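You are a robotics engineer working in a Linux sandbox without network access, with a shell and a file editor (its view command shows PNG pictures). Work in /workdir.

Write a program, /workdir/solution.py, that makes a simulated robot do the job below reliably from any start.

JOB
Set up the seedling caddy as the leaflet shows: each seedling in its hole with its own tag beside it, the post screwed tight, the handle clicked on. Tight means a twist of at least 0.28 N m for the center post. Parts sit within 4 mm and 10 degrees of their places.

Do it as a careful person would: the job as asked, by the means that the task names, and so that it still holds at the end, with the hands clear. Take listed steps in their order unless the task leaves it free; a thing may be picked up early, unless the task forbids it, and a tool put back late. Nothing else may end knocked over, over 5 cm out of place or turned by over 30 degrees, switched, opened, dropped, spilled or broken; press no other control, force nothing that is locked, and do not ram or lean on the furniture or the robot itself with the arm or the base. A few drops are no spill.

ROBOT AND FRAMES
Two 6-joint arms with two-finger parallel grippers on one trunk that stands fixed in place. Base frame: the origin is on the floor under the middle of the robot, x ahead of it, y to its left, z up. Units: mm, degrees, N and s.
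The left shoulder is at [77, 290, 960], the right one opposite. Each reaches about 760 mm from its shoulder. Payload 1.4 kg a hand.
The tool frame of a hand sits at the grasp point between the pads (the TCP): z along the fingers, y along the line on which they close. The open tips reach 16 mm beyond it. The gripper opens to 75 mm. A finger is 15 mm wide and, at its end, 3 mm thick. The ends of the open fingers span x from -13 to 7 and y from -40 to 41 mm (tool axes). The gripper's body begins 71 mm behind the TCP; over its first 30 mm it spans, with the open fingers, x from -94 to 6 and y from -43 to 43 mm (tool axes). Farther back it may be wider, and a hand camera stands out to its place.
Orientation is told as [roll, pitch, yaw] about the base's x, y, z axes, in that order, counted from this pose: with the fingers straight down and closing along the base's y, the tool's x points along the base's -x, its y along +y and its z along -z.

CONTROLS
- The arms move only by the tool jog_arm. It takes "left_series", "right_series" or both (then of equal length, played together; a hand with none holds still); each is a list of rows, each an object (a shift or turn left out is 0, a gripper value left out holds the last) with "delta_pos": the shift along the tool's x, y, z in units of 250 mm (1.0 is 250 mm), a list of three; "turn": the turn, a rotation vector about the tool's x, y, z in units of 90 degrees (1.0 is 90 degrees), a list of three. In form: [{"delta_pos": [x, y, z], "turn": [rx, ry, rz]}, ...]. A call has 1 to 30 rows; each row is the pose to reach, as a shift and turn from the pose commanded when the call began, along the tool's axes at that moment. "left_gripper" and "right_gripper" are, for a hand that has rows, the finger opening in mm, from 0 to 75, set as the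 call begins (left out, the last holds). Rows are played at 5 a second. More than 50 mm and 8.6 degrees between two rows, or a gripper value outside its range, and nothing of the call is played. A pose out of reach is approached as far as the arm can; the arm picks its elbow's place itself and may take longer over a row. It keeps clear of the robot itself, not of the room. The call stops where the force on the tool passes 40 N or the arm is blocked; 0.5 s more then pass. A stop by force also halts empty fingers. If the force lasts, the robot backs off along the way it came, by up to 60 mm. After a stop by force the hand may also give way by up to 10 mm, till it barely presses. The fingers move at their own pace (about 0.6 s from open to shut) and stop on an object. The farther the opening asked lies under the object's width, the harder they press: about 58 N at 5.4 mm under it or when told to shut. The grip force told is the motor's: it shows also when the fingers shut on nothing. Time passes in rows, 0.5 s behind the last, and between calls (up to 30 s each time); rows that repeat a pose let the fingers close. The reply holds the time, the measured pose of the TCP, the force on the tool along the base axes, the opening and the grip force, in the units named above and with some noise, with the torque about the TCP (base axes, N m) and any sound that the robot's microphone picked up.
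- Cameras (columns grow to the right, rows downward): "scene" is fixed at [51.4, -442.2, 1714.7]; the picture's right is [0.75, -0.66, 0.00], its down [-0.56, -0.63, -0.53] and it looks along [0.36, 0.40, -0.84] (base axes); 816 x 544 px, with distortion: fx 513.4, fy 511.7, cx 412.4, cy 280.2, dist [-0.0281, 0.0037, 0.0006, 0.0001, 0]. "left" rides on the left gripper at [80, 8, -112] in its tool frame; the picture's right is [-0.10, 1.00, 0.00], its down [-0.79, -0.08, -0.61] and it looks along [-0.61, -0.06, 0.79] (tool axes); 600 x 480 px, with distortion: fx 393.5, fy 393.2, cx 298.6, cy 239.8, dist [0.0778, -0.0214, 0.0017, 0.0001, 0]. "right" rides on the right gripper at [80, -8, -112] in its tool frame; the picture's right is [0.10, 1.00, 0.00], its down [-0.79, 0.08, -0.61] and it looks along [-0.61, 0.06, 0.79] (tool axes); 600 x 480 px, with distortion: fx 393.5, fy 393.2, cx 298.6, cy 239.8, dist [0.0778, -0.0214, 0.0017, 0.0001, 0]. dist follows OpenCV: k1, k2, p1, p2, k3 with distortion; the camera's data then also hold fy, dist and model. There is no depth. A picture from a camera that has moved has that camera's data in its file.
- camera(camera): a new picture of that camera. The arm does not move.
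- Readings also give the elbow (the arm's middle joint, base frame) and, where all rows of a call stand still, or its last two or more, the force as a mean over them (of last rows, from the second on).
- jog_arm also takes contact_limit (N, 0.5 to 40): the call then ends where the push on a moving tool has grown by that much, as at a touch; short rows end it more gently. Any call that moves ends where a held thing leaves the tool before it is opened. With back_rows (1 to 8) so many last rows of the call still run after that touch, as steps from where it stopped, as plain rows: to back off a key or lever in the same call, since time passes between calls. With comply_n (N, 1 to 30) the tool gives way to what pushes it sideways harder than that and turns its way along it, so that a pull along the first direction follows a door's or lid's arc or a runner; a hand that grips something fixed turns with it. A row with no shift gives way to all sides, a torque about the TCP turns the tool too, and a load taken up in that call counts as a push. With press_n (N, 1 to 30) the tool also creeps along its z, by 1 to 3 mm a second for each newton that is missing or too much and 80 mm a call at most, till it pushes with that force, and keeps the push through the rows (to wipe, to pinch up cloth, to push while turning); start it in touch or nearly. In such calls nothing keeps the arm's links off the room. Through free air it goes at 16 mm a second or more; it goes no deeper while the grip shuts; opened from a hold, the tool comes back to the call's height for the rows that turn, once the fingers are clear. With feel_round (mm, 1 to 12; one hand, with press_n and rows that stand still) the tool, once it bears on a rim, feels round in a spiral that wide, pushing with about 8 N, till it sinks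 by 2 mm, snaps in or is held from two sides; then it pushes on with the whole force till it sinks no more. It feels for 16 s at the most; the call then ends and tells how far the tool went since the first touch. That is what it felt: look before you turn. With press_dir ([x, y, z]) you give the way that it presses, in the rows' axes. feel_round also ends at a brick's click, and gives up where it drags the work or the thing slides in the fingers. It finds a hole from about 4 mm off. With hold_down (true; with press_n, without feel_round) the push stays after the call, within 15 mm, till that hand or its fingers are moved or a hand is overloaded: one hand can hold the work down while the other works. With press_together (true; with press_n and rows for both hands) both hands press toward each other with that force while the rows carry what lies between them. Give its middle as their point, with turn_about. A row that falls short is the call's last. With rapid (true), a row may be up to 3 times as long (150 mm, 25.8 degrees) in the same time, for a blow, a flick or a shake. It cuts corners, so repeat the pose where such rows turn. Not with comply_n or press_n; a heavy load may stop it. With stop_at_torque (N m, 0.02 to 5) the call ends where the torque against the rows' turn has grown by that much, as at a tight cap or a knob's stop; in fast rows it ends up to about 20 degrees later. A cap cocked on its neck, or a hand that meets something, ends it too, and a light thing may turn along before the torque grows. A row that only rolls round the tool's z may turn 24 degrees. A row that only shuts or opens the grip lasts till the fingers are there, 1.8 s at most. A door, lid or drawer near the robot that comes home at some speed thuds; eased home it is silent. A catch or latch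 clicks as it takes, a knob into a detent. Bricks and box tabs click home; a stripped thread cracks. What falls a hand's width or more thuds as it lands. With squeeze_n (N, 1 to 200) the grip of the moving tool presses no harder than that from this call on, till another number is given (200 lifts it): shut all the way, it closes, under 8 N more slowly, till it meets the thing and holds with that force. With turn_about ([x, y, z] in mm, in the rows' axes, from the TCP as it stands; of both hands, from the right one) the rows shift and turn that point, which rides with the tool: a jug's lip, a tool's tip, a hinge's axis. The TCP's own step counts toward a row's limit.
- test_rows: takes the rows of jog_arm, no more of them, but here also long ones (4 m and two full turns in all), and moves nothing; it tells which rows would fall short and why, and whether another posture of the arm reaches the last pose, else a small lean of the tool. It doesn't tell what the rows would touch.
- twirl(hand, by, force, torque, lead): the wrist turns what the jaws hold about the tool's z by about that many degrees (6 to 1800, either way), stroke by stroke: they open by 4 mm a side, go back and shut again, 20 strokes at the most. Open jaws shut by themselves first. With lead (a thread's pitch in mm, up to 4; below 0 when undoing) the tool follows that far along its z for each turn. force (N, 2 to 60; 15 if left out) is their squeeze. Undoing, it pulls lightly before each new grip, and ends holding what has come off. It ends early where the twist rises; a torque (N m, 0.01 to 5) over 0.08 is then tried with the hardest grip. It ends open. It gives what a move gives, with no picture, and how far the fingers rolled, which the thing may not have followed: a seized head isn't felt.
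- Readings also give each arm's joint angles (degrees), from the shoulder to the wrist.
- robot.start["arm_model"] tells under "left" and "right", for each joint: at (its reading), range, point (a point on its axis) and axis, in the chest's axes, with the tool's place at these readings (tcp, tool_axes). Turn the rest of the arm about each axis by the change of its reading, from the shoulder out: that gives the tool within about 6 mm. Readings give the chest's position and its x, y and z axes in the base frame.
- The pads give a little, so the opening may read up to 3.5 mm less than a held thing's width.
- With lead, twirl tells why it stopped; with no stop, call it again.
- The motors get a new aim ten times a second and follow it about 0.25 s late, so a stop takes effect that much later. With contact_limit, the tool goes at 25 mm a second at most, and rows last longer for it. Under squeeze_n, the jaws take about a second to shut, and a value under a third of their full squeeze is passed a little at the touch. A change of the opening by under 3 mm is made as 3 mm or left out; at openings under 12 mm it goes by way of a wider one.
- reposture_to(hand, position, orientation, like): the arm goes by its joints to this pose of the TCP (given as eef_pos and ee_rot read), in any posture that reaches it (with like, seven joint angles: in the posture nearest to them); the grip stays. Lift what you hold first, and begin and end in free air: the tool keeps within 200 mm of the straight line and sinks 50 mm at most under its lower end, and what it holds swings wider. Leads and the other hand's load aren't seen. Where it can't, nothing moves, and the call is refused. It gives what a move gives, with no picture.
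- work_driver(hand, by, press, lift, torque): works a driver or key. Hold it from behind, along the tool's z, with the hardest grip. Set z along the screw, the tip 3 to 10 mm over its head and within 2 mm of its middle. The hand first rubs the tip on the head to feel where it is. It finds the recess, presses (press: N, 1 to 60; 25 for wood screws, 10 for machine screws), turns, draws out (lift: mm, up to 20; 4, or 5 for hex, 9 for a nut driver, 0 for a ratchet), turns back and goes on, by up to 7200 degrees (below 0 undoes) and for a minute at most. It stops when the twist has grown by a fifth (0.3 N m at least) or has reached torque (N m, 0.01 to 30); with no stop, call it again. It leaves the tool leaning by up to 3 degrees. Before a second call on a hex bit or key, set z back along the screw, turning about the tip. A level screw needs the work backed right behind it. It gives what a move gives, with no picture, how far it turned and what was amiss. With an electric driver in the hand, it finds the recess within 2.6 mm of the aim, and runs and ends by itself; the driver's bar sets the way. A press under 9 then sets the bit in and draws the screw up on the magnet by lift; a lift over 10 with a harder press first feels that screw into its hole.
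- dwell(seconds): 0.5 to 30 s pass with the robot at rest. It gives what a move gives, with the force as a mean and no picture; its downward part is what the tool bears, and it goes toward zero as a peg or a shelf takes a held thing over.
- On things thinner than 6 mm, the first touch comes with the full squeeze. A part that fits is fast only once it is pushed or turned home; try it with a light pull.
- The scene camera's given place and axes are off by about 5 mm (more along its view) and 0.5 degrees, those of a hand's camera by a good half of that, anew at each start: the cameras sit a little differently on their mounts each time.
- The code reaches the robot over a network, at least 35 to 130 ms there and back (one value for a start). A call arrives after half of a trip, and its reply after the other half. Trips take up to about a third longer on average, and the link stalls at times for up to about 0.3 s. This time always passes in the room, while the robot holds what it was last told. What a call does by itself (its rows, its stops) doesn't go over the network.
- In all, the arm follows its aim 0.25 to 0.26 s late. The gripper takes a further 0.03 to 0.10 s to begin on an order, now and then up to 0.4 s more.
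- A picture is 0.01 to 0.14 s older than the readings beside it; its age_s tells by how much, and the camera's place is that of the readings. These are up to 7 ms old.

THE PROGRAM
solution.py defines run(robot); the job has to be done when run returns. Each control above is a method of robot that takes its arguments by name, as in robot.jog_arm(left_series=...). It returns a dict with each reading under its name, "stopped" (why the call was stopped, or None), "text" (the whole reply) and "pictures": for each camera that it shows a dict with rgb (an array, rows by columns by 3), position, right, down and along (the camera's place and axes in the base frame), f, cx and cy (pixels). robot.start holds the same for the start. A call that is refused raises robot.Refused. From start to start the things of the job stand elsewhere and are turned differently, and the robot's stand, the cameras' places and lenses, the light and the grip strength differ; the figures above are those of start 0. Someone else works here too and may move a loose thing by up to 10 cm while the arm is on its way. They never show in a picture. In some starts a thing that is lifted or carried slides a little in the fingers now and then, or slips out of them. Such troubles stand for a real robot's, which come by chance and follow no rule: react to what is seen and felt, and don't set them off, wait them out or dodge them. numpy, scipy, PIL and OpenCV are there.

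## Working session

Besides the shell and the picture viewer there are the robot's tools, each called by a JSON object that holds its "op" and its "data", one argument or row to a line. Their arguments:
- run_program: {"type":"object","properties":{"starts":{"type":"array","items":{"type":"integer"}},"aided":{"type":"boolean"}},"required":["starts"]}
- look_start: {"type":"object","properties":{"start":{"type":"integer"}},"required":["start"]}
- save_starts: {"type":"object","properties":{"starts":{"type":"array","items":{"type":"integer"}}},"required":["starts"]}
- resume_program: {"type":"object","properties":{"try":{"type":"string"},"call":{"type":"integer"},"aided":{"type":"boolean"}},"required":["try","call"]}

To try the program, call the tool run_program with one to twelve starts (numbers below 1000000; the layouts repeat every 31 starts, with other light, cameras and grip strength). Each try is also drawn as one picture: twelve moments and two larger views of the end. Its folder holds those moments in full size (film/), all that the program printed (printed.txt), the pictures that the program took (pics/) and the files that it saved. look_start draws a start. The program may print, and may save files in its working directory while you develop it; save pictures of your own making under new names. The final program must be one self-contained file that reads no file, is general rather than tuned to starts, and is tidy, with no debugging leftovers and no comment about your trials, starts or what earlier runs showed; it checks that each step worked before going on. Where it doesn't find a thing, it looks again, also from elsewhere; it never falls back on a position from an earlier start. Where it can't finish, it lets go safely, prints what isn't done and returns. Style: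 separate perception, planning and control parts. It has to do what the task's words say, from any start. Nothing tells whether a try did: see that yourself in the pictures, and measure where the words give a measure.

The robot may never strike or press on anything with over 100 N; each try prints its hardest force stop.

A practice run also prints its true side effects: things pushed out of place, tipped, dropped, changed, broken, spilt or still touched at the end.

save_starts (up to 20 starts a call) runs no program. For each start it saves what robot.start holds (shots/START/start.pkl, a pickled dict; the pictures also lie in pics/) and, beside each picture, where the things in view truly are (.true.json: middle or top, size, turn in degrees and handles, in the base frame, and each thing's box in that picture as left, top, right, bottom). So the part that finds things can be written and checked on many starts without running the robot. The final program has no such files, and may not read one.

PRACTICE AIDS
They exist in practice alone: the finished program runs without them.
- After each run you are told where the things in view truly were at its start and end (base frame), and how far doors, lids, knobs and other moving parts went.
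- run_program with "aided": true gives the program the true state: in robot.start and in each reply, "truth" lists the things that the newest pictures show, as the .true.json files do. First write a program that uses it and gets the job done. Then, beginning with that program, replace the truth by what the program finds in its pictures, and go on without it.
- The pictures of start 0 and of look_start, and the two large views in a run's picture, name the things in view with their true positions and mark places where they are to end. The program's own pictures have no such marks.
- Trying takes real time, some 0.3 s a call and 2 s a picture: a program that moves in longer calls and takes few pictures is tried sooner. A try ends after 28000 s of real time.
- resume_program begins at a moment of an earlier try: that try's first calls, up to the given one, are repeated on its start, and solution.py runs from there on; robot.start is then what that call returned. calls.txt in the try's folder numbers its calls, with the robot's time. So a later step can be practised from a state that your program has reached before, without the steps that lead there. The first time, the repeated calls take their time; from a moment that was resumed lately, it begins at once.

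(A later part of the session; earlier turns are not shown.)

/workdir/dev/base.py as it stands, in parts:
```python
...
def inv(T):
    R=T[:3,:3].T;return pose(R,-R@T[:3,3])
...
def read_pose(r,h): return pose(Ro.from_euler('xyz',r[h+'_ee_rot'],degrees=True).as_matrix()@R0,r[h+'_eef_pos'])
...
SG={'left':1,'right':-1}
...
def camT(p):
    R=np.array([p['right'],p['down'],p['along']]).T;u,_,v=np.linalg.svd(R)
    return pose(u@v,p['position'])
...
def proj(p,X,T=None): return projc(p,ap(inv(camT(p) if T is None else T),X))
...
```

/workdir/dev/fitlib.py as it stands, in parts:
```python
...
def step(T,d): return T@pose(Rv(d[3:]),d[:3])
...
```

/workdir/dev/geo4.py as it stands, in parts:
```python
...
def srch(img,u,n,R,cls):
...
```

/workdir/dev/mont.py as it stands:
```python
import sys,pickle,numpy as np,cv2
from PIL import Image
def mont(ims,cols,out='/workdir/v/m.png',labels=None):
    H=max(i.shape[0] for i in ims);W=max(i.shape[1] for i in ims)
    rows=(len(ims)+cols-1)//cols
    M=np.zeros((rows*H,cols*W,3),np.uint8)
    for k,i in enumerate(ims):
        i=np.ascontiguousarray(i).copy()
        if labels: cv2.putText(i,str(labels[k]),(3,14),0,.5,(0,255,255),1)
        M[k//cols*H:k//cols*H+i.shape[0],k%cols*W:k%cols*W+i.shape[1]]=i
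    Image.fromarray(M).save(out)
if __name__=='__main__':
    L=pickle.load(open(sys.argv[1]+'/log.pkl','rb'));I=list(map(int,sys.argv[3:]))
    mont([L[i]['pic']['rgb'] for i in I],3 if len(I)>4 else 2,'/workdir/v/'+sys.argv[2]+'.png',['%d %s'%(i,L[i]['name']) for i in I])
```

View /workdir/v/m.png

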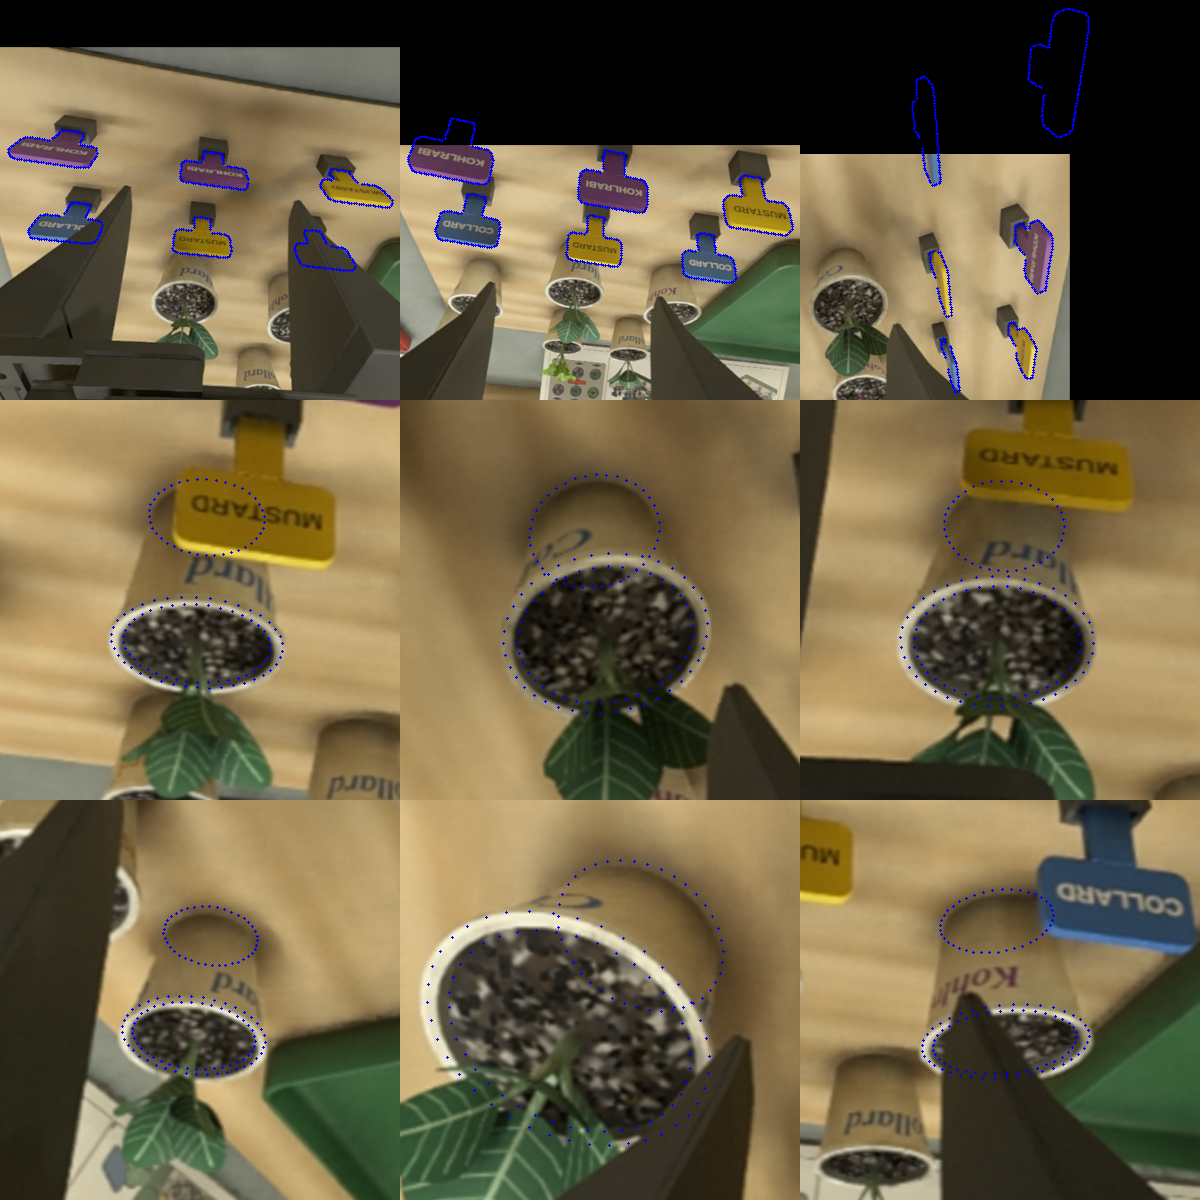

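```bash
cd /workdir/dev; cat > geo7.py <<'E'
from geo4 import *
items=[]
for s in range(0,24):
    d=pickle.load(open(f'../shots/{s}/start.pkl','rb'))
    for h in SG:
        p=d['pictures'][h];items.append(dict(p=p,M=inv(read_pose(d,h))@camT(p),w=d[h+'_grip_width'],k=len(items),img=cv2.GaussianBlur(p['rgb'].astype(np.float32),(0,0),.7),h=h))
n0=len(items)
for e in L6[46:51]:
    p=e['pic'];items.append(dict(p=p,M=inv(read_pose(e['read'],'left'))@camT(p),w=e['read']['left_grip_width'],k=n0,img=cv2.GaussianBlur(p['rgb'].astype(np.float32),(0,0),.7),h='left'))
for h in SG: 
    A=np.array([i['M'] for i in items[:n0] if i['h']==h]);print(A.mean(0)[:3].round(4).tolist(),A.std(0)[:3,3])
# vertices: base outer, knee, tip outer, tip inner near, tip inner far, far edge
G=np.array([[6.5,23,-56],[6.5,6.5,-14],[6.3,2.2,14.5],[6.3,0,15.5],[-5,0,15],[-36,0,-26]],float);G=np.array([G,G])
seg=[(0,1,14),(1,2,10),(2,3,1),(3,4,4),(4,5,16)]
def P(G,w):
    X=[];D=[]
    for k,s in enumerate((-1,1)):
        g=(G[k]+[0,w/2,0])*[1,s,1]
        for a,b,n in seg:
            t=(np.arange(n)+.8)/(n+.6);X.append(g[a]+t[:,None]*(g[b]-g[a]));D.append(np.tile((g[b]-g[a])*s*.01,(n,1)))
    return np.vstack(X),np.vstack(D)
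x=np.zeros((n0+1,6));sig=np.array([2,2,2.5,.25,.25,.25]);G0=G.copy()
dark=lambda a,b:(b.sum(-1)>a.sum(-1)*1.3)&(a.max(-1)<110)
for R in[14,10,8,5,3,2,2]:
    M=[]
    for it in items:
        T=step(it['M'],x[it['k']]);X,D=P(G,it['w']);u=proj(it['p'],X,T);t=proj(it['p'],X+D,T)-u;n=np.c_[-t[:,1],t[:,0]];n/=np.linalg.norm(n,axis=1)[:,None]
        off,f=srch(it['img'],u,n,R,dark);M.append((f&(u[:,0]>5)&(u[:,0]<594),u+off[:,None]*n,n))
    def r1(G,it,m,d):
        X,_=P(G,it['w']);return ((proj(it['p'],X,step(it['M'],d))-m[1])*m[2]).sum(1)[m[0]]
    for _ in range(2):
        N=36+6*(n0+1);H=np.zeros((N,N));g=np.zeros(N);allr=[]
        for it,m in zip(items,M):
            d=x[it['k']];r=r1(G,it,m,d);allr.append(r)
            J=np.array([r1(G+1e-3*np.eye(36)[j].reshape(G.shape),it,m,d)-r for j in range(36)]+[r1(G,it,m,d+1e-3*np.eye(6)[j])-r for j in range(6)]).T/1e-3
            w=1/(1+(r/max(.5,R/4))**2)/.25;ix=np.r_[np.arange(36),36+6*it['k']+np.arange(6)];H[np.ix_(ix,ix)]+=J.T@(J*w[:,None]);g[ix]+=J.T@(w*r)
        sg=np.full((2,6,3),1.5 if R<9 else .01);sg[:,3:,1]=.05;sg[:,:4,0]=.2
        pr=np.r_[1/sg.ravel()**2,np.tile(1/sig**2,n0+1)];dx=-np.linalg.solve(H+np.diag(pr),g+pr*np.r_[(G-G0).ravel(),x.ravel()])
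        G=G+dx[:36].reshape(G.shape);x=x+dx[36:].reshape(-1,6)
print(G.reshape(2,-1).round(2).tolist(),np.median(abs(np.concatenate(allr))),np.mean([m[0].mean() for m in M]));print(x[:n0:2].mean(0),x[1:n0:2].mean(0),x[:n0].std(0),abs(x).max(0),x[8],x[-1])
print(np.sqrt(np.diag(np.linalg.inv(H[-12:-6,-12:-6]+np.diag(1/sig**2)))))
E
python3 geo7.py; cat > t.py <<'E'
from base import *
from mont import mont
ims=[]
for s in range(40):
    d=pickle.load(open(f'../shots/{s}/start.pkl','rb'))
    ims.append(np.hstack([cv2.resize(d['pictures'][h]['rgb'][60:380,:],None,fx=.3,fy=.3,interpolation=cv2.INTER_AREA) for h in('right','left')]))
mont(ims,4)
E
python3 t.py
```

```text
[[-0.0975, -0.7871, -0.6091, 80.1496], [0.9952, -0.0772, -0.0595, 7.9768], [-0.0002, -0.612, 0.7908, -111.6699]] [0.6  0.4  0.17]
[[0.0976, -0.787, -0.6092, 80.0182], [0.9952, 0.0772, 0.0598, -8.0217], [-0.0, -0.6121, 0.7908, -111.3169]] [0.47 0.38 0.16]
[[6.7, 24.71, -55.25, 6.49, 7.17, -12.74, 6.35, 2.59, 13.65, 6.28, -0.01, 15.23, -7.29, 0.02, 14.99, -36.1, 0.2, -25.19], [6.69, 24.88, -55.15, 6.34, 7.45, -12.56, 6.28, 2.73, 14.1, 6.28, -0.03, 14.46, -6.77, -0.01, 14.23, -35.5, 0.23, -25.08]] 0.11086859257919672 0.9345911949685536
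[ 0.27  0.38  0.21 -0.04 -0.1   0.04] [ 0.23  0.17 -0.04  0.01  0.14 -0.01] [1.61 1.86 3.65 0.16 0.16 0.17] [3.21 3.84 8.83 0.34 0.45 0.35] [ 0.18  0.21  2.54  0.14 -0.19 -0.01] [ 0.71  0.4   3.57  0.21 -0.45  0.22]
[0.45 0.16 0.13 0.08 0.16 0.07]
```

View /workdir/v/m.png

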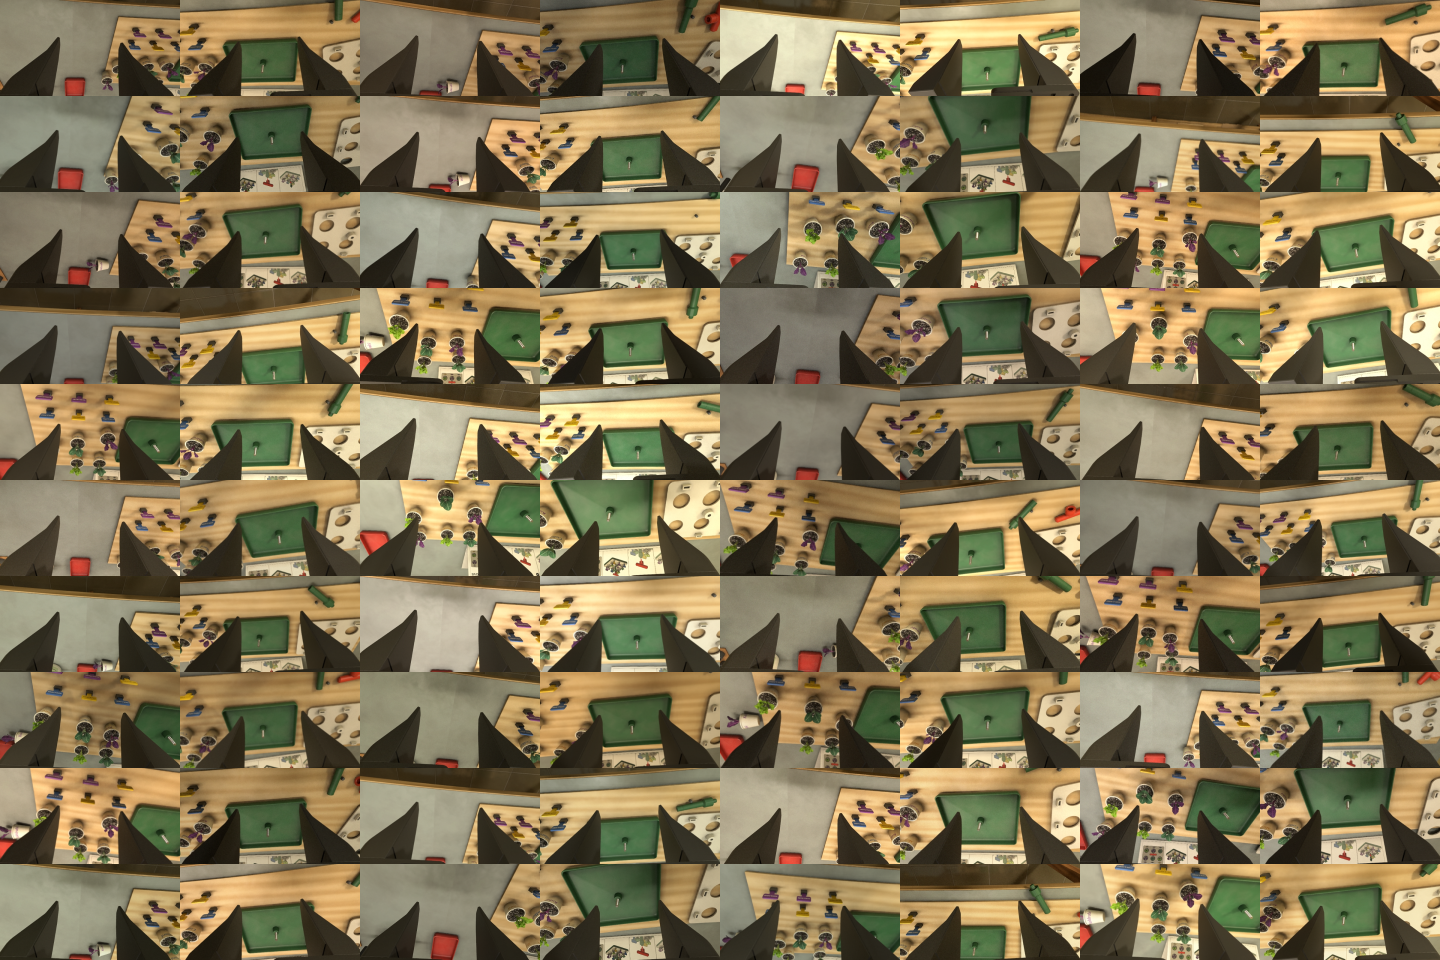

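```bash
cd /workdir && ls -la . dev dev/src runs && cat dev/base.py && cat dev/src/10_basics.py
```

```text
.:
total 52
drwxr-xr-x  8 agent agent 4096 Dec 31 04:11 .
drwxr-xr-x 22 root  root  4096 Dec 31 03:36 ..
drwxr-xr-x  3 agent agent 4096 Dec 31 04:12 dev
drwxr-xr-x  2 agent agent 4096 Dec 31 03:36 pics
drwxr-xr-x  7 agent agent 4096 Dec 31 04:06 runs
drwxr-xr-x 42 agent agent 4096 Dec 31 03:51 shots
-rw-r--r--  1 agent agent 5520 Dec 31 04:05 solution.py
drwxr-xr-x  3 agent agent 4096 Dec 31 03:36 start0
-rw-r--r--  1 agent agent  723 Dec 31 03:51 tab.py
-rw-r--r--  1 agent agent 1134 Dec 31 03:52 tab2.py
drwxr-xr-x  2 agent agent 4096 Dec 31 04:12 v

dev:
total 5188
drwxr-xr-x 3 agent agent    4096 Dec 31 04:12 .
drwxr-xr-x 8 agent agent    4096 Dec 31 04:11 ..
-rw-r--r-- 1 agent agent    4319 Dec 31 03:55 base.py
-rw-r--r-- 1 agent agent   22791 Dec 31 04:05 cal.pkl
-rw-r--r-- 1 agent agent     267 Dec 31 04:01 crop.py
-rw-r--r-- 1 agent agent    2710 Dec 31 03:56 ex1.py
-rw-r--r-- 1 agent agent    2476 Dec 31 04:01 ex2.py
-rw-r--r-- 1 agent agent    1201 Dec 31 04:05 ex3.py
-rw-r--r-- 1 agent agent    1556 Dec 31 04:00 fitlib.py
-rw-r--r-- 1 agent agent    4056 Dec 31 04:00 geo1.py
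-rw-r--r-- 1 agent agent    1171 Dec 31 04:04 geo2.py
-rw-r--r-- 1 agent agent    1317 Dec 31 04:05 geo3.py
-rw-r--r-- 1 agent agent    5988 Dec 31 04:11 geo4.py
-rw-r--r-- 1 agent agent    2398 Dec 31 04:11 geo5.py
-rw-r--r-- 1 agent agent    2055 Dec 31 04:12 geo6.py
-rw-r--r-- 1 agent agent    2732 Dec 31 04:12 geo7.py
-rw-r--r-- 1 agent agent     927 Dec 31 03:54 kin0.py
-rw-r--r-- 1 agent agent    1062 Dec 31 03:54 leaf.py
-rw-r--r-- 1 agent agent     748 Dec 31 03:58 mont.py
-rw-r--r-- 1 agent agent    1094 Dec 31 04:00 plateT.pkl
drwxr-xr-x 2 agent agent    4096 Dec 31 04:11 src
-rw-r--r-- 1 agent agent     282 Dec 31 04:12 t.py
-rw-r--r-- 1 agent agent 5188053 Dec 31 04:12 tagT.pkl
-rw-r--r-- 1 agent agent    2522 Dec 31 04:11 trayT.pkl

dev/src:
total 12
drwxr-xr-x 2 agent agent 4096 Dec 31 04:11 .
drwxr-xr-x 3 agent agent 4096 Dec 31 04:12 ..
-rw-r--r-- 1 agent agent 2710 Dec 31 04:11 10_basics.py

runs:
total 28
drwxr-xr-x 7 agent agent 4096 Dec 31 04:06 .
drwxr-xr-x 8 agent agent 4096 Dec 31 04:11 ..
drwxr-xr-x 3 agent agent 4096 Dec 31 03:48 002_start1
drwxr-xr-x 4 agent agent 4096 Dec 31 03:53 004_start0
drwxr-xr-x 4 agent agent 4096 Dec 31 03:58 005_start4
drwxr-xr-x 4 agent agent 4096 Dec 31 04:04 006_start4
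drwxr-xr-x 4 agent agent 4096 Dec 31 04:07 007_start4
import numpy as np, pickle, json, cv2, os, time
from scipy.spatial.transform import Rotation as Ro
np.set_printoptions(precision=2,suppress=True,linewidth=170)
R0=np.diag([-1.,1,-1])
def Rx(a): a=np.radians(a);c,s=np.cos(a),np.sin(a);return np.array([[1,0,0],[0,c,-s],[0,s,c]])
def Ry(a): a=np.radians(a);c,s=np.cos(a),np.sin(a);return np.array([[c,0,s],[0,1,0],[-s,0,c]])
def Rz(a): a=np.radians(a);c,s=np.cos(a),np.sin(a);return np.array([[c,-s,0],[s,c,0],[0,0,1]])
def pose(R=None,p=(0,0,0)):
    T=np.eye(4)
    if R is not None: T[:3,:3]=R
    T[:3,3]=p;return T
def inv(T):
    R=T[:3,:3].T;return pose(R,-R@T[:3,3])
def ap(T,X): return np.asarray(X)@T[:3,:3].T+T[:3,3]
def rv(R): return np.degrees(Ro.from_matrix(R).as_rotvec())
def Rv(v): return Ro.from_rotvec(np.radians(v)).as_matrix()
def read_pose(r,h): return pose(Ro.from_euler('xyz',r[h+'_ee_rot'],degrees=True).as_matrix()@R0,r[h+'_eef_pos'])
def read_q(r,h): return np.array(r[h+'_joint angles'])[[0,1,3,4,5,6]]
def tool(p,az=0,tilt=0,side=0): return pose(Rz(az)@Ry(-tilt)@Rx(side)@R0,p)
SG={'left':1,'right':-1}
LO=np.array([-148,-88,2,-88,2,-118.]);HI=np.array([173,118,175,88,178,118.])
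L2=np.hypot(245,60);A2=np.degrees(np.arctan2(60,245))
def fk(h,q,frames=False):
    s=SG[h]
    T1=pose(Rz(-s*q[0]),(60,300*s,960))
    T2=T1@pose(Ry(q[1]),(20,0,0))
    T3=T2@pose(Ry(q[2]-90),(0,0,264))
    T4=T3@pose(Ry(q[3]-90),(245,0,60))
    T5=T4@pose(Rx(s*(q[4]-90)),(0,0,-74))
    T6=T5@pose(Rz(s*q[5]))
    T=T6@pose(R0,(-44,0,-166.3))
    return (T1,T2,T3,T4,T5,T6,T) if frames else T
def ik(h,T):
    s=SG[h];R=T[:3,:3]
    C=T[:3,3]-166.3*R[:,2]-44*R[:,0]-np.array([60,300*s,960])
    a=np.degrees(np.arctan2(C[1],C[0]))
    M=Rz(-a)@R@R0
    b=np.degrees(np.arcsin(np.clip(-M[1,2],-1,1)))
    p=np.degrees(np.arctan2(M[0,2],M[2,2]))
    c=np.degrees(np.arctan2(M[1,0],M[1,1]))
    r=np.hypot(C[0],C[1])-20+74*np.sin(np.radians(p));z=C[2]+74*np.cos(np.radians(p))
    d=np.hypot(r,z)
    if d>264+L2-.01 or d<60: return None
    e=np.degrees(np.arccos((d*d-264**2-L2**2)/(2*264*L2)))
    q2=np.degrees(np.arctan2(r,z))-np.degrees(np.arccos((d*d+264**2-L2**2)/(2*264*d)))
    q3=e+A2
    return np.array([-s*a,q2,q3,p+180-q2-q3,90+s*b,s*c])
def margin(q): return -99 if q is None else float(min((q-LO).min(),(HI-q).min(),q[2]-A2-10))
def camT(p):
    R=np.array([p['right'],p['down'],p['along']]).T;u,_,v=np.linalg.svd(R)
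    return pose(u@v,p['position'])
def projc(p,Y):
    x=Y[...,0]/Y[...,2];y=Y[...,1]/Y[...,2];k1,k2,p1,p2,k3=p['dist'];r=x*x+y*y
    g=1+k1*r+k2*r*r
    return np.stack([(x*g+2*p1*x*y+p2*(r+2*x*x))*p['f']+p['cx'],(y*g+p1*(r+2*y*y)+2*p2*x*y)*p['fy']+p['cy']],-1)
def proj(p,X,T=None): return projc(p,ap(inv(camT(p) if T is None else T),X))
def rays(p,uv):
    K=np.array([[p['f'],0,p['cx']],[0,p['fy'],p['cy']],[0,0,1]])
    n=cv2.undistortPoints(np.asarray(uv,float).reshape(-1,1,2),K,np.array(p['dist'],float))[:,0]
    return np.c_[n,np.ones(len(n))]
class Bot:
    def __init__(s,robot):
        s.r=robot;s.last=robot.start;s.cmd={h:read_pose(s.last,h) for h in SG};s.log=[]
    def go(s,h,T,**k):
        q0=ik(h,s.cmd[h]);q1=ik(h,T)
        if margin(q1)<0: print('unreachable',h,T[:3,3],q1);return False
        n=1
        while True:
            P=[fk(h,q0+(q1-q0)*i/n) for i in range(n+1)]
            if all(np.linalg.norm(a[:3,3]-b[:3,3])<45 and np.linalg.norm(rv(a[:3,:3].T@b[:3,:3]))<8 for a,b in zip(P,P[1:])):break
            n+=1
        s.rows(h,P[1:]+[P[-1]],**k);return True
    def rows(s,h,P,grip=None,**k):
        for i in range(0,len(P),30):
            rows=[]
            for T in P[i:i+30]:
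                D=inv(s.cmd[h])@T;rows.append({'delta_pos':(D[:3,3]/250).tolist(),'turn':(rv(D[:3,:3])/90).tolist()})
            a={h+'_series':rows}
            if grip is not None:a[h+'_gripper']=grip
            s.last=s.r.jog_arm(**a,**k);s.cmd[h]=T
            if s.last['stopped']:
                print('STOP',s.last['stopped']);s.cmd[h]=read_pose(s.last,h);break
        return s.last
    def shot(s,c,name=''):
        r=s.r.camera(camera=c)
        e=dict(name=name,cam=c,pic=r['pictures'][c],truth=r.get('truth'),read={k:v for k,v in s.last.items() if k not in('pictures','truth','text')},cmd=dict(s.cmd))
        s.log.append(e);return e
    def save(s): pickle.dump(s.log,open('log.pkl','wb'))
"""Sets up the seedling caddy: plate, seedlings, tags, center post, carry handle.

The file has five parts: the shapes of the things, the arms' kinematics, perception, planning and
control. The job at the end puts them together. Units are mm, degrees, N and s; poses are 4 x 4 matrices.
"""
import itertools
from dataclasses import dataclass, field

import cv2
import numpy as np
from scipy.spatial import ConvexHull
from scipy.spatial.transform import Rotation

X, Y, Z = np.eye(3)


def rot(axis, degrees):
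    """Rotation matrix about a unit axis; an array of angles gives a stack of matrices."""
    return turn(np.multiply.outer(degrees, axis))


def turn(vector):
    """Rotation matrix (or stack) for a rotation vector in degrees."""
    vector = np.asarray(vector, float)
    flat = Rotation.from_rotvec(vector.reshape(-1, 3), degrees=True).as_matrix()
    return flat.reshape(vector.shape[:-1] + (3, 3))


def turn_of(matrix):
    """Rotation vector in degrees of a rotation matrix or pose."""
    return Rotation.from_matrix(matrix[..., :3, :3]).as_rotvec(degrees=True)


def pose(place=(0, 0, 0), axes=np.eye(3)):
    place, axes = np.asarray(place, float), np.asarray(axes, float)
    out = np.zeros(np.broadcast_shapes(place.shape[:-1], axes.shape[:-2]) + (4, 4))
    out[..., :3, :3], out[..., :3, 3], out[..., 3, 3] = axes, place, 1
    return out


def inverse(frame):
    back = np.swapaxes(frame[..., :3, :3], -1, -2)
    return pose(-(back @ frame[..., :3, 3:])[..., 0], back)


def carry(frame, points):
    """Points (n x 3, or one) given in a frame, told in the frame's parent."""
    points = np.asarray(points, float)
    if points.ndim == 1:
        return frame[..., :3, :3] @ points + frame[..., :3, 3]
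    return points @ np.swapaxes(frame[..., :3, :3], -1, -2) + frame[..., None, :3, 3]


def shifted(frame, shift):
    return pose(shift) @ frame


def nudged(frame, change):
    """The frame shifted by change[:3] and turned about its own origin by change[3:], in parent axes."""
    return pose(frame[:3, 3] + change[:3], turn(change[3:]) @ frame[:3, :3])


def change_between(start, end):
    """The inverse of nudged."""
    return np.concatenate([end[:3, 3] - start[:3, 3], turn_of(end[:3, :3] @ start[:3, :3].T)])


def length(vectors):
    return np.linalg.norm(vectors, axis=-1)


def unit(vectors):
    return vectors / np.maximum(length(vectors), 1e-12)[..., None]


def angle_between(first, second):
    return np.degrees(np.arccos(np.clip(np.sum(unit(first) * unit(second), -1), -1, 1)))


def heading(vector):
    return np.degrees(np.arctan2(vector[..., 1], vector[..., 0]))


def wrapped(degrees, period=360):
    return (degrees + period / 2) % period - period / 2
```

```bash
cd /workdir && cat dev/fitlib.py && cat tab.py && cat tab2.py && cat dev/mont.py && ls shots/0 shots/0/pics && cat shots/0/pics/*scene*.true.json | head -150
```

```text
from base import *
from scipy.optimize import least_squares
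from mont import mont
def step(T,d): return T@pose(Rv(d[3:]),d[:3])
def circle(c,r,n,sign=1):
    a=(np.arange(n)+.5)*2*np.pi/n;o=np.c_[np.cos(a),np.sin(a),0*a]
    return np.c_[np.array(c)+r*o,sign*o]
def rrect(c,a,b,r,na,nb,nc,sign=1):
    out=[]
    for s in(1,-1):
        t=(np.arange(na)+.5)/na*2-1;out.append(np.c_[t*(a-r),0*t+s*b,0*t,0*t,0*t+s,0*t])
        t=(np.arange(nb)+.5)/nb*2-1;out.append(np.c_[0*t+s*a,t*(b-r),0*t,0*t+s,0*t,0*t])
    if nc:
        k=circle((0,0,0),r,4*nc);k[:,:2]+=np.sign(k[:,3:5])*[a-r,b-r];out.append(k)
    o=np.vstack(out);o[:,:3]+=c;o[:,3:]*=sign;return o
def fingermask(rgb):
    g=cv2.GaussianBlur(rgb,(0,0),1.5).astype(int)
    m=((g.max(2)<75)&(g.max(2)-g.min(2)<22)).astype(np.uint8)
    m=cv2.morphologyEx(m,cv2.MORPH_OPEN,np.ones((3,3)))
    return m
def search(img,u,n,R,pol):
    s=np.arange(-R-1,R+2,.5);t=np.c_[-n[:,1],n[:,0]]
    pr=0
    for k in(-1.5,0,1.5):
        m=(u[:,None]+s[None,:,None]*n[:,None]+k*t[:,None]).astype(np.float32)
        pr=pr+cv2.remap(img,m[...,0],m[...,1],cv2.INTER_LINEAR,borderMode=cv2.BORDER_REPLICATE)/3
    d=pr[:,:-2]-pr[:,2:];s=s[1:-1]
    g=np.linalg.norm(d,axis=2)
    sg=d.sum(2)*pol[:,None]
    g=np.where(sg>=0,g,0)
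    pk=(g[:,1:-1]>=g[:,:-2])&(g[:,1:-1]>g[:,2:])
    sc=np.where(pk,np.sqrt(g[:,1:-1])*np.exp(-.5*(s[1:-1]/(R*.7))**2),0)
    i=sc.argmax(1)+1;r=np.arange(len(u));a,b,c=g[r,i-1],g[r,i],g[r,i+1]
    off=s[i]+.5*.5*(a-c)/np.minimum(a-2*b+c,-1e-6)
    return off,np.where(sc.max(1)>0,b,0)
import json,pickle,glob,sys
for s in map(int,sys.argv[1:]):
    d=pickle.load(open(f'shots/{s}/start.pkl','rb'))
    T={}
    for c in ['scene','left','right']:
        for t in json.load(open(f'shots/{s}/pics/000_{c}.true.json'))['things']:
            T[(t['name'],tuple(t['centre']))]=t
    p=d['pictures']['scene']
    print('== start',s,'cam',p['position'],p['along'],p['f'],p['rgb'].shape,'L',d['left_eef_pos'],'R',d['right_eef_pos'], 'hf',d['pictures']['left']['f'],d['pictures']['right']['f'])
    for k in sorted(T):
        t=T[k]; print('   ',t['name'],t['centre'],t['size'],t['yaw'],t['tilt'],t['foot_top_z'],{a:b for a,b in t.items() if a not in('name','centre','size','yaw','tilt','foot_top_z','box')} or '')
import json,pickle,glob,sys
import numpy as np
for s in range(40):
    d=pickle.load(open(f'shots/{s}/start.pkl','rb'))
    T={}
    for c in ['scene','left','right']:
        for t in json.load(open(f'shots/{s}/pics/000_{c}.true.json'))['things']:
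            T[(t['name'],tuple(t['centre']))]=t
    p=d['pictures']['scene']
    b=[t for t in T.values() if t['name']=='caddy board']
    bc=np.array(b[0]['centre']) if b else np.zeros(3)
    o='%d cam%s f%d board%s %s|'%(s,np.round(p['position']).astype(int).tolist(),p['f'],bc.astype(int).tolist(),b[0]['yaw'] if b else None)
    for k in sorted(T):
        t=T[k]
        c=np.array(t['centre'])-[bc[0],bc[1],0]
        if 'tag' in t['name']:
            if t['tilt'] or t['yaw']!=-90 or (c[0],c[1]) not in [(x,y) for x in(-85,-135) for y in (-190,-275,-360)]: o+=' TAG%s %s %s'%(c,t['yaw'],t['tilt'])
            continue
        if t['name']=='caddy board': continue
        nm=t['name'][:3] if 'seed' in t['name'] else t['name'].split()[-1]
        o+=' %s(%d,%d,%d%s%s)'%(nm,*c,'' if 'seed' in t['name'] else ' y%d'%t['yaw'],' T%d'%t['tilt'] if t['tilt'] else '')
    print(o)
import sys,pickle,numpy as np,cv2
from PIL import Image
def mont(ims,cols,out='/workdir/v/m.png',labels=None):
    H=max(i.shape[0] for i in ims);W=max(i.shape[1] for i in ims)
    rows=(len(ims)+cols-1)//cols
    M=np.zeros((rows*H,cols*W,3),np.uint8)
    for k,i in enumerate(ims):
        i=np.ascontiguousarray(i).copy()
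        if labels: cv2.putText(i,str(labels[k]),(3,14),0,.5,(0,255,255),1)
        M[k//cols*H:k//cols*H+i.shape[0],k%cols*W:k%cols*W+i.shape[1]]=i
    Image.fromarray(M).save(out)
if __name__=='__main__':
    L=pickle.load(open(sys.argv[1]+'/log.pkl','rb'));I=list(map(int,sys.argv[3:]))
    mont([L[i]['pic']['rgb'] for i in I],3 if len(I)>4 else 2,'/workdir/v/'+sys.argv[2]+'.png',['%d %s'%(i,L[i]['name']) for i in I])
shots/0:
pics
start.pkl

shots/0/pics:
000_left.json
000_left.png
000_left.true.json
000_right.json
000_right.png
000_right.true.json
000_scene.json
000_scene.png
000_scene.true.json
{"time_s": 0.0, "things": [{"name": "cup plate", "centre": [523.0, 423.0, 764.0], "size": [244.0, 196.0, 29.0], "yaw": -77.0, "tilt": 0, "foot_top_z": [750.0, 779.0], "box": [270, 136, 388, 202]}, {"name": "collard seedling", "centre": [599.0, -111.0, 794.0], "size": [51.0, 50.0, 88.0], "yaw": -100.0, "tilt": 0, "foot_top_z": [750.0, 838.0], "box": [490, 245, 516, 281]}, {"name": "collard tag", "centre": [409.0, -280.0, 778.0], "size": [38.0, 3.0, 56.0], "yaw": -90.0, "tilt": 0, "foot_top_z": [750.0, 806.0], "box": [490, 365, 506, 382]}, {"name": "kohlrabi seedling", "centre": [497.0, -116.0, 794.0], "size": [51.0, 50.0, 87.0], "yaw": -176.0, "tilt": 0, "foot_top_z": [750.0, 837.0], "box": [458, 275, 483, 310]}, {"name": "kohlrabi tag", "centre": [359.0, -280.0, 778.0], "size": [38.0, 3.0, 56.0], "yaw": -90.0, "tilt": 0, "foot_top_z": [750.0, 806.0]}, {"name": "mustard seedling", "centre": [599.0, -195.0, 795.0], "size": [51.0, 50.0, 89.0], "yaw": -88.0, "tilt": 0, "foot_top_z": [750.0, 839.0], "box": [519, 271, 547, 307]}, {"name": "mustard tag", "centre": [359.0, -110.0, 778.0], "size": [38.0, 3.0, 56.0], "yaw": -90.0, "tilt": 0, "foot_top_z": [750.0, 806.0], "box": [412, 321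, 426, 339]}, {"name": "mustard seedling", "centre": [520.0, -314.0, 795.0], "size": [51.0, 50.0, 89.0], "yaw": 35.0, "tilt": 0, "foot_top_z": [750.0, 839.0], "box": [537, 330, 563, 368]}, {"name": "mustard tag", "centre": [409.0, -195.0, 778.0], "size": [38.0, 3.0, 56.0], "yaw": -90.0, "tilt": 0, "foot_top_z": [750.0, 806.0], "box": [459, 335, 475, 353]}, {"name": "collard seedling", "centre": [504.0, -196.0, 794.0], "size": [51.0, 50.0, 88.0], "yaw": -88.0, "tilt": 0, "foot_top_z": [750.0, 838.0], "box": [488, 296, 516, 333]}, {"name": "collard tag", "centre": [409.0, -110.0, 778.0], "size": [38.0, 3.0, 56.0], "yaw": -90.0, "tilt": 0, "foot_top_z": [750.0, 806.0], "box": [430, 307, 444, 325]}, {"name": "kohlrabi seedling", "centre": [596.0, -346.0, 794.0], "size": [51.0, 50.0, 87.0], "yaw": -92.0, "tilt": 0, "foot_top_z": [750.0, 837.0], "box": [574, 318, 607, 356]}, {"name": "kohlrabi tag", "centre": [359.0, -195.0, 778.0], "size": [38.0, 3.0, 56.0], "yaw": -90.0, "tilt": 0, "foot_top_z": [750.0, 806.0], "box": [441, 350, 456, 368]}, {"name": "center post", "centre": [308.0, 291.0, 757.0], "size": [27.0, 27.0, 106.0], "yaw": 135.0, "tilt": 99, "foot_top_z": [733.0, 781.0], "box": [272, 216, 306, 253]}, {"name": "carry handle", "centre": [343.0, 375.0, 761.0], "size": [80.0, 24.0, 37.0], "yaw": -35.0, "tilt": 104, "foot_top_z": [745.0, 777.0], "box": [264, 197, 295, 215]}, {"name": "caddy board", "centre": [494.0, 80.0, 754.0], "size": [860.0, 350.0, 28.0], "yaw": -90.0, "tilt": 0, "foot_top_z": [740.0, 768.0], "box": [244, 134, 604, 382]}]}
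```

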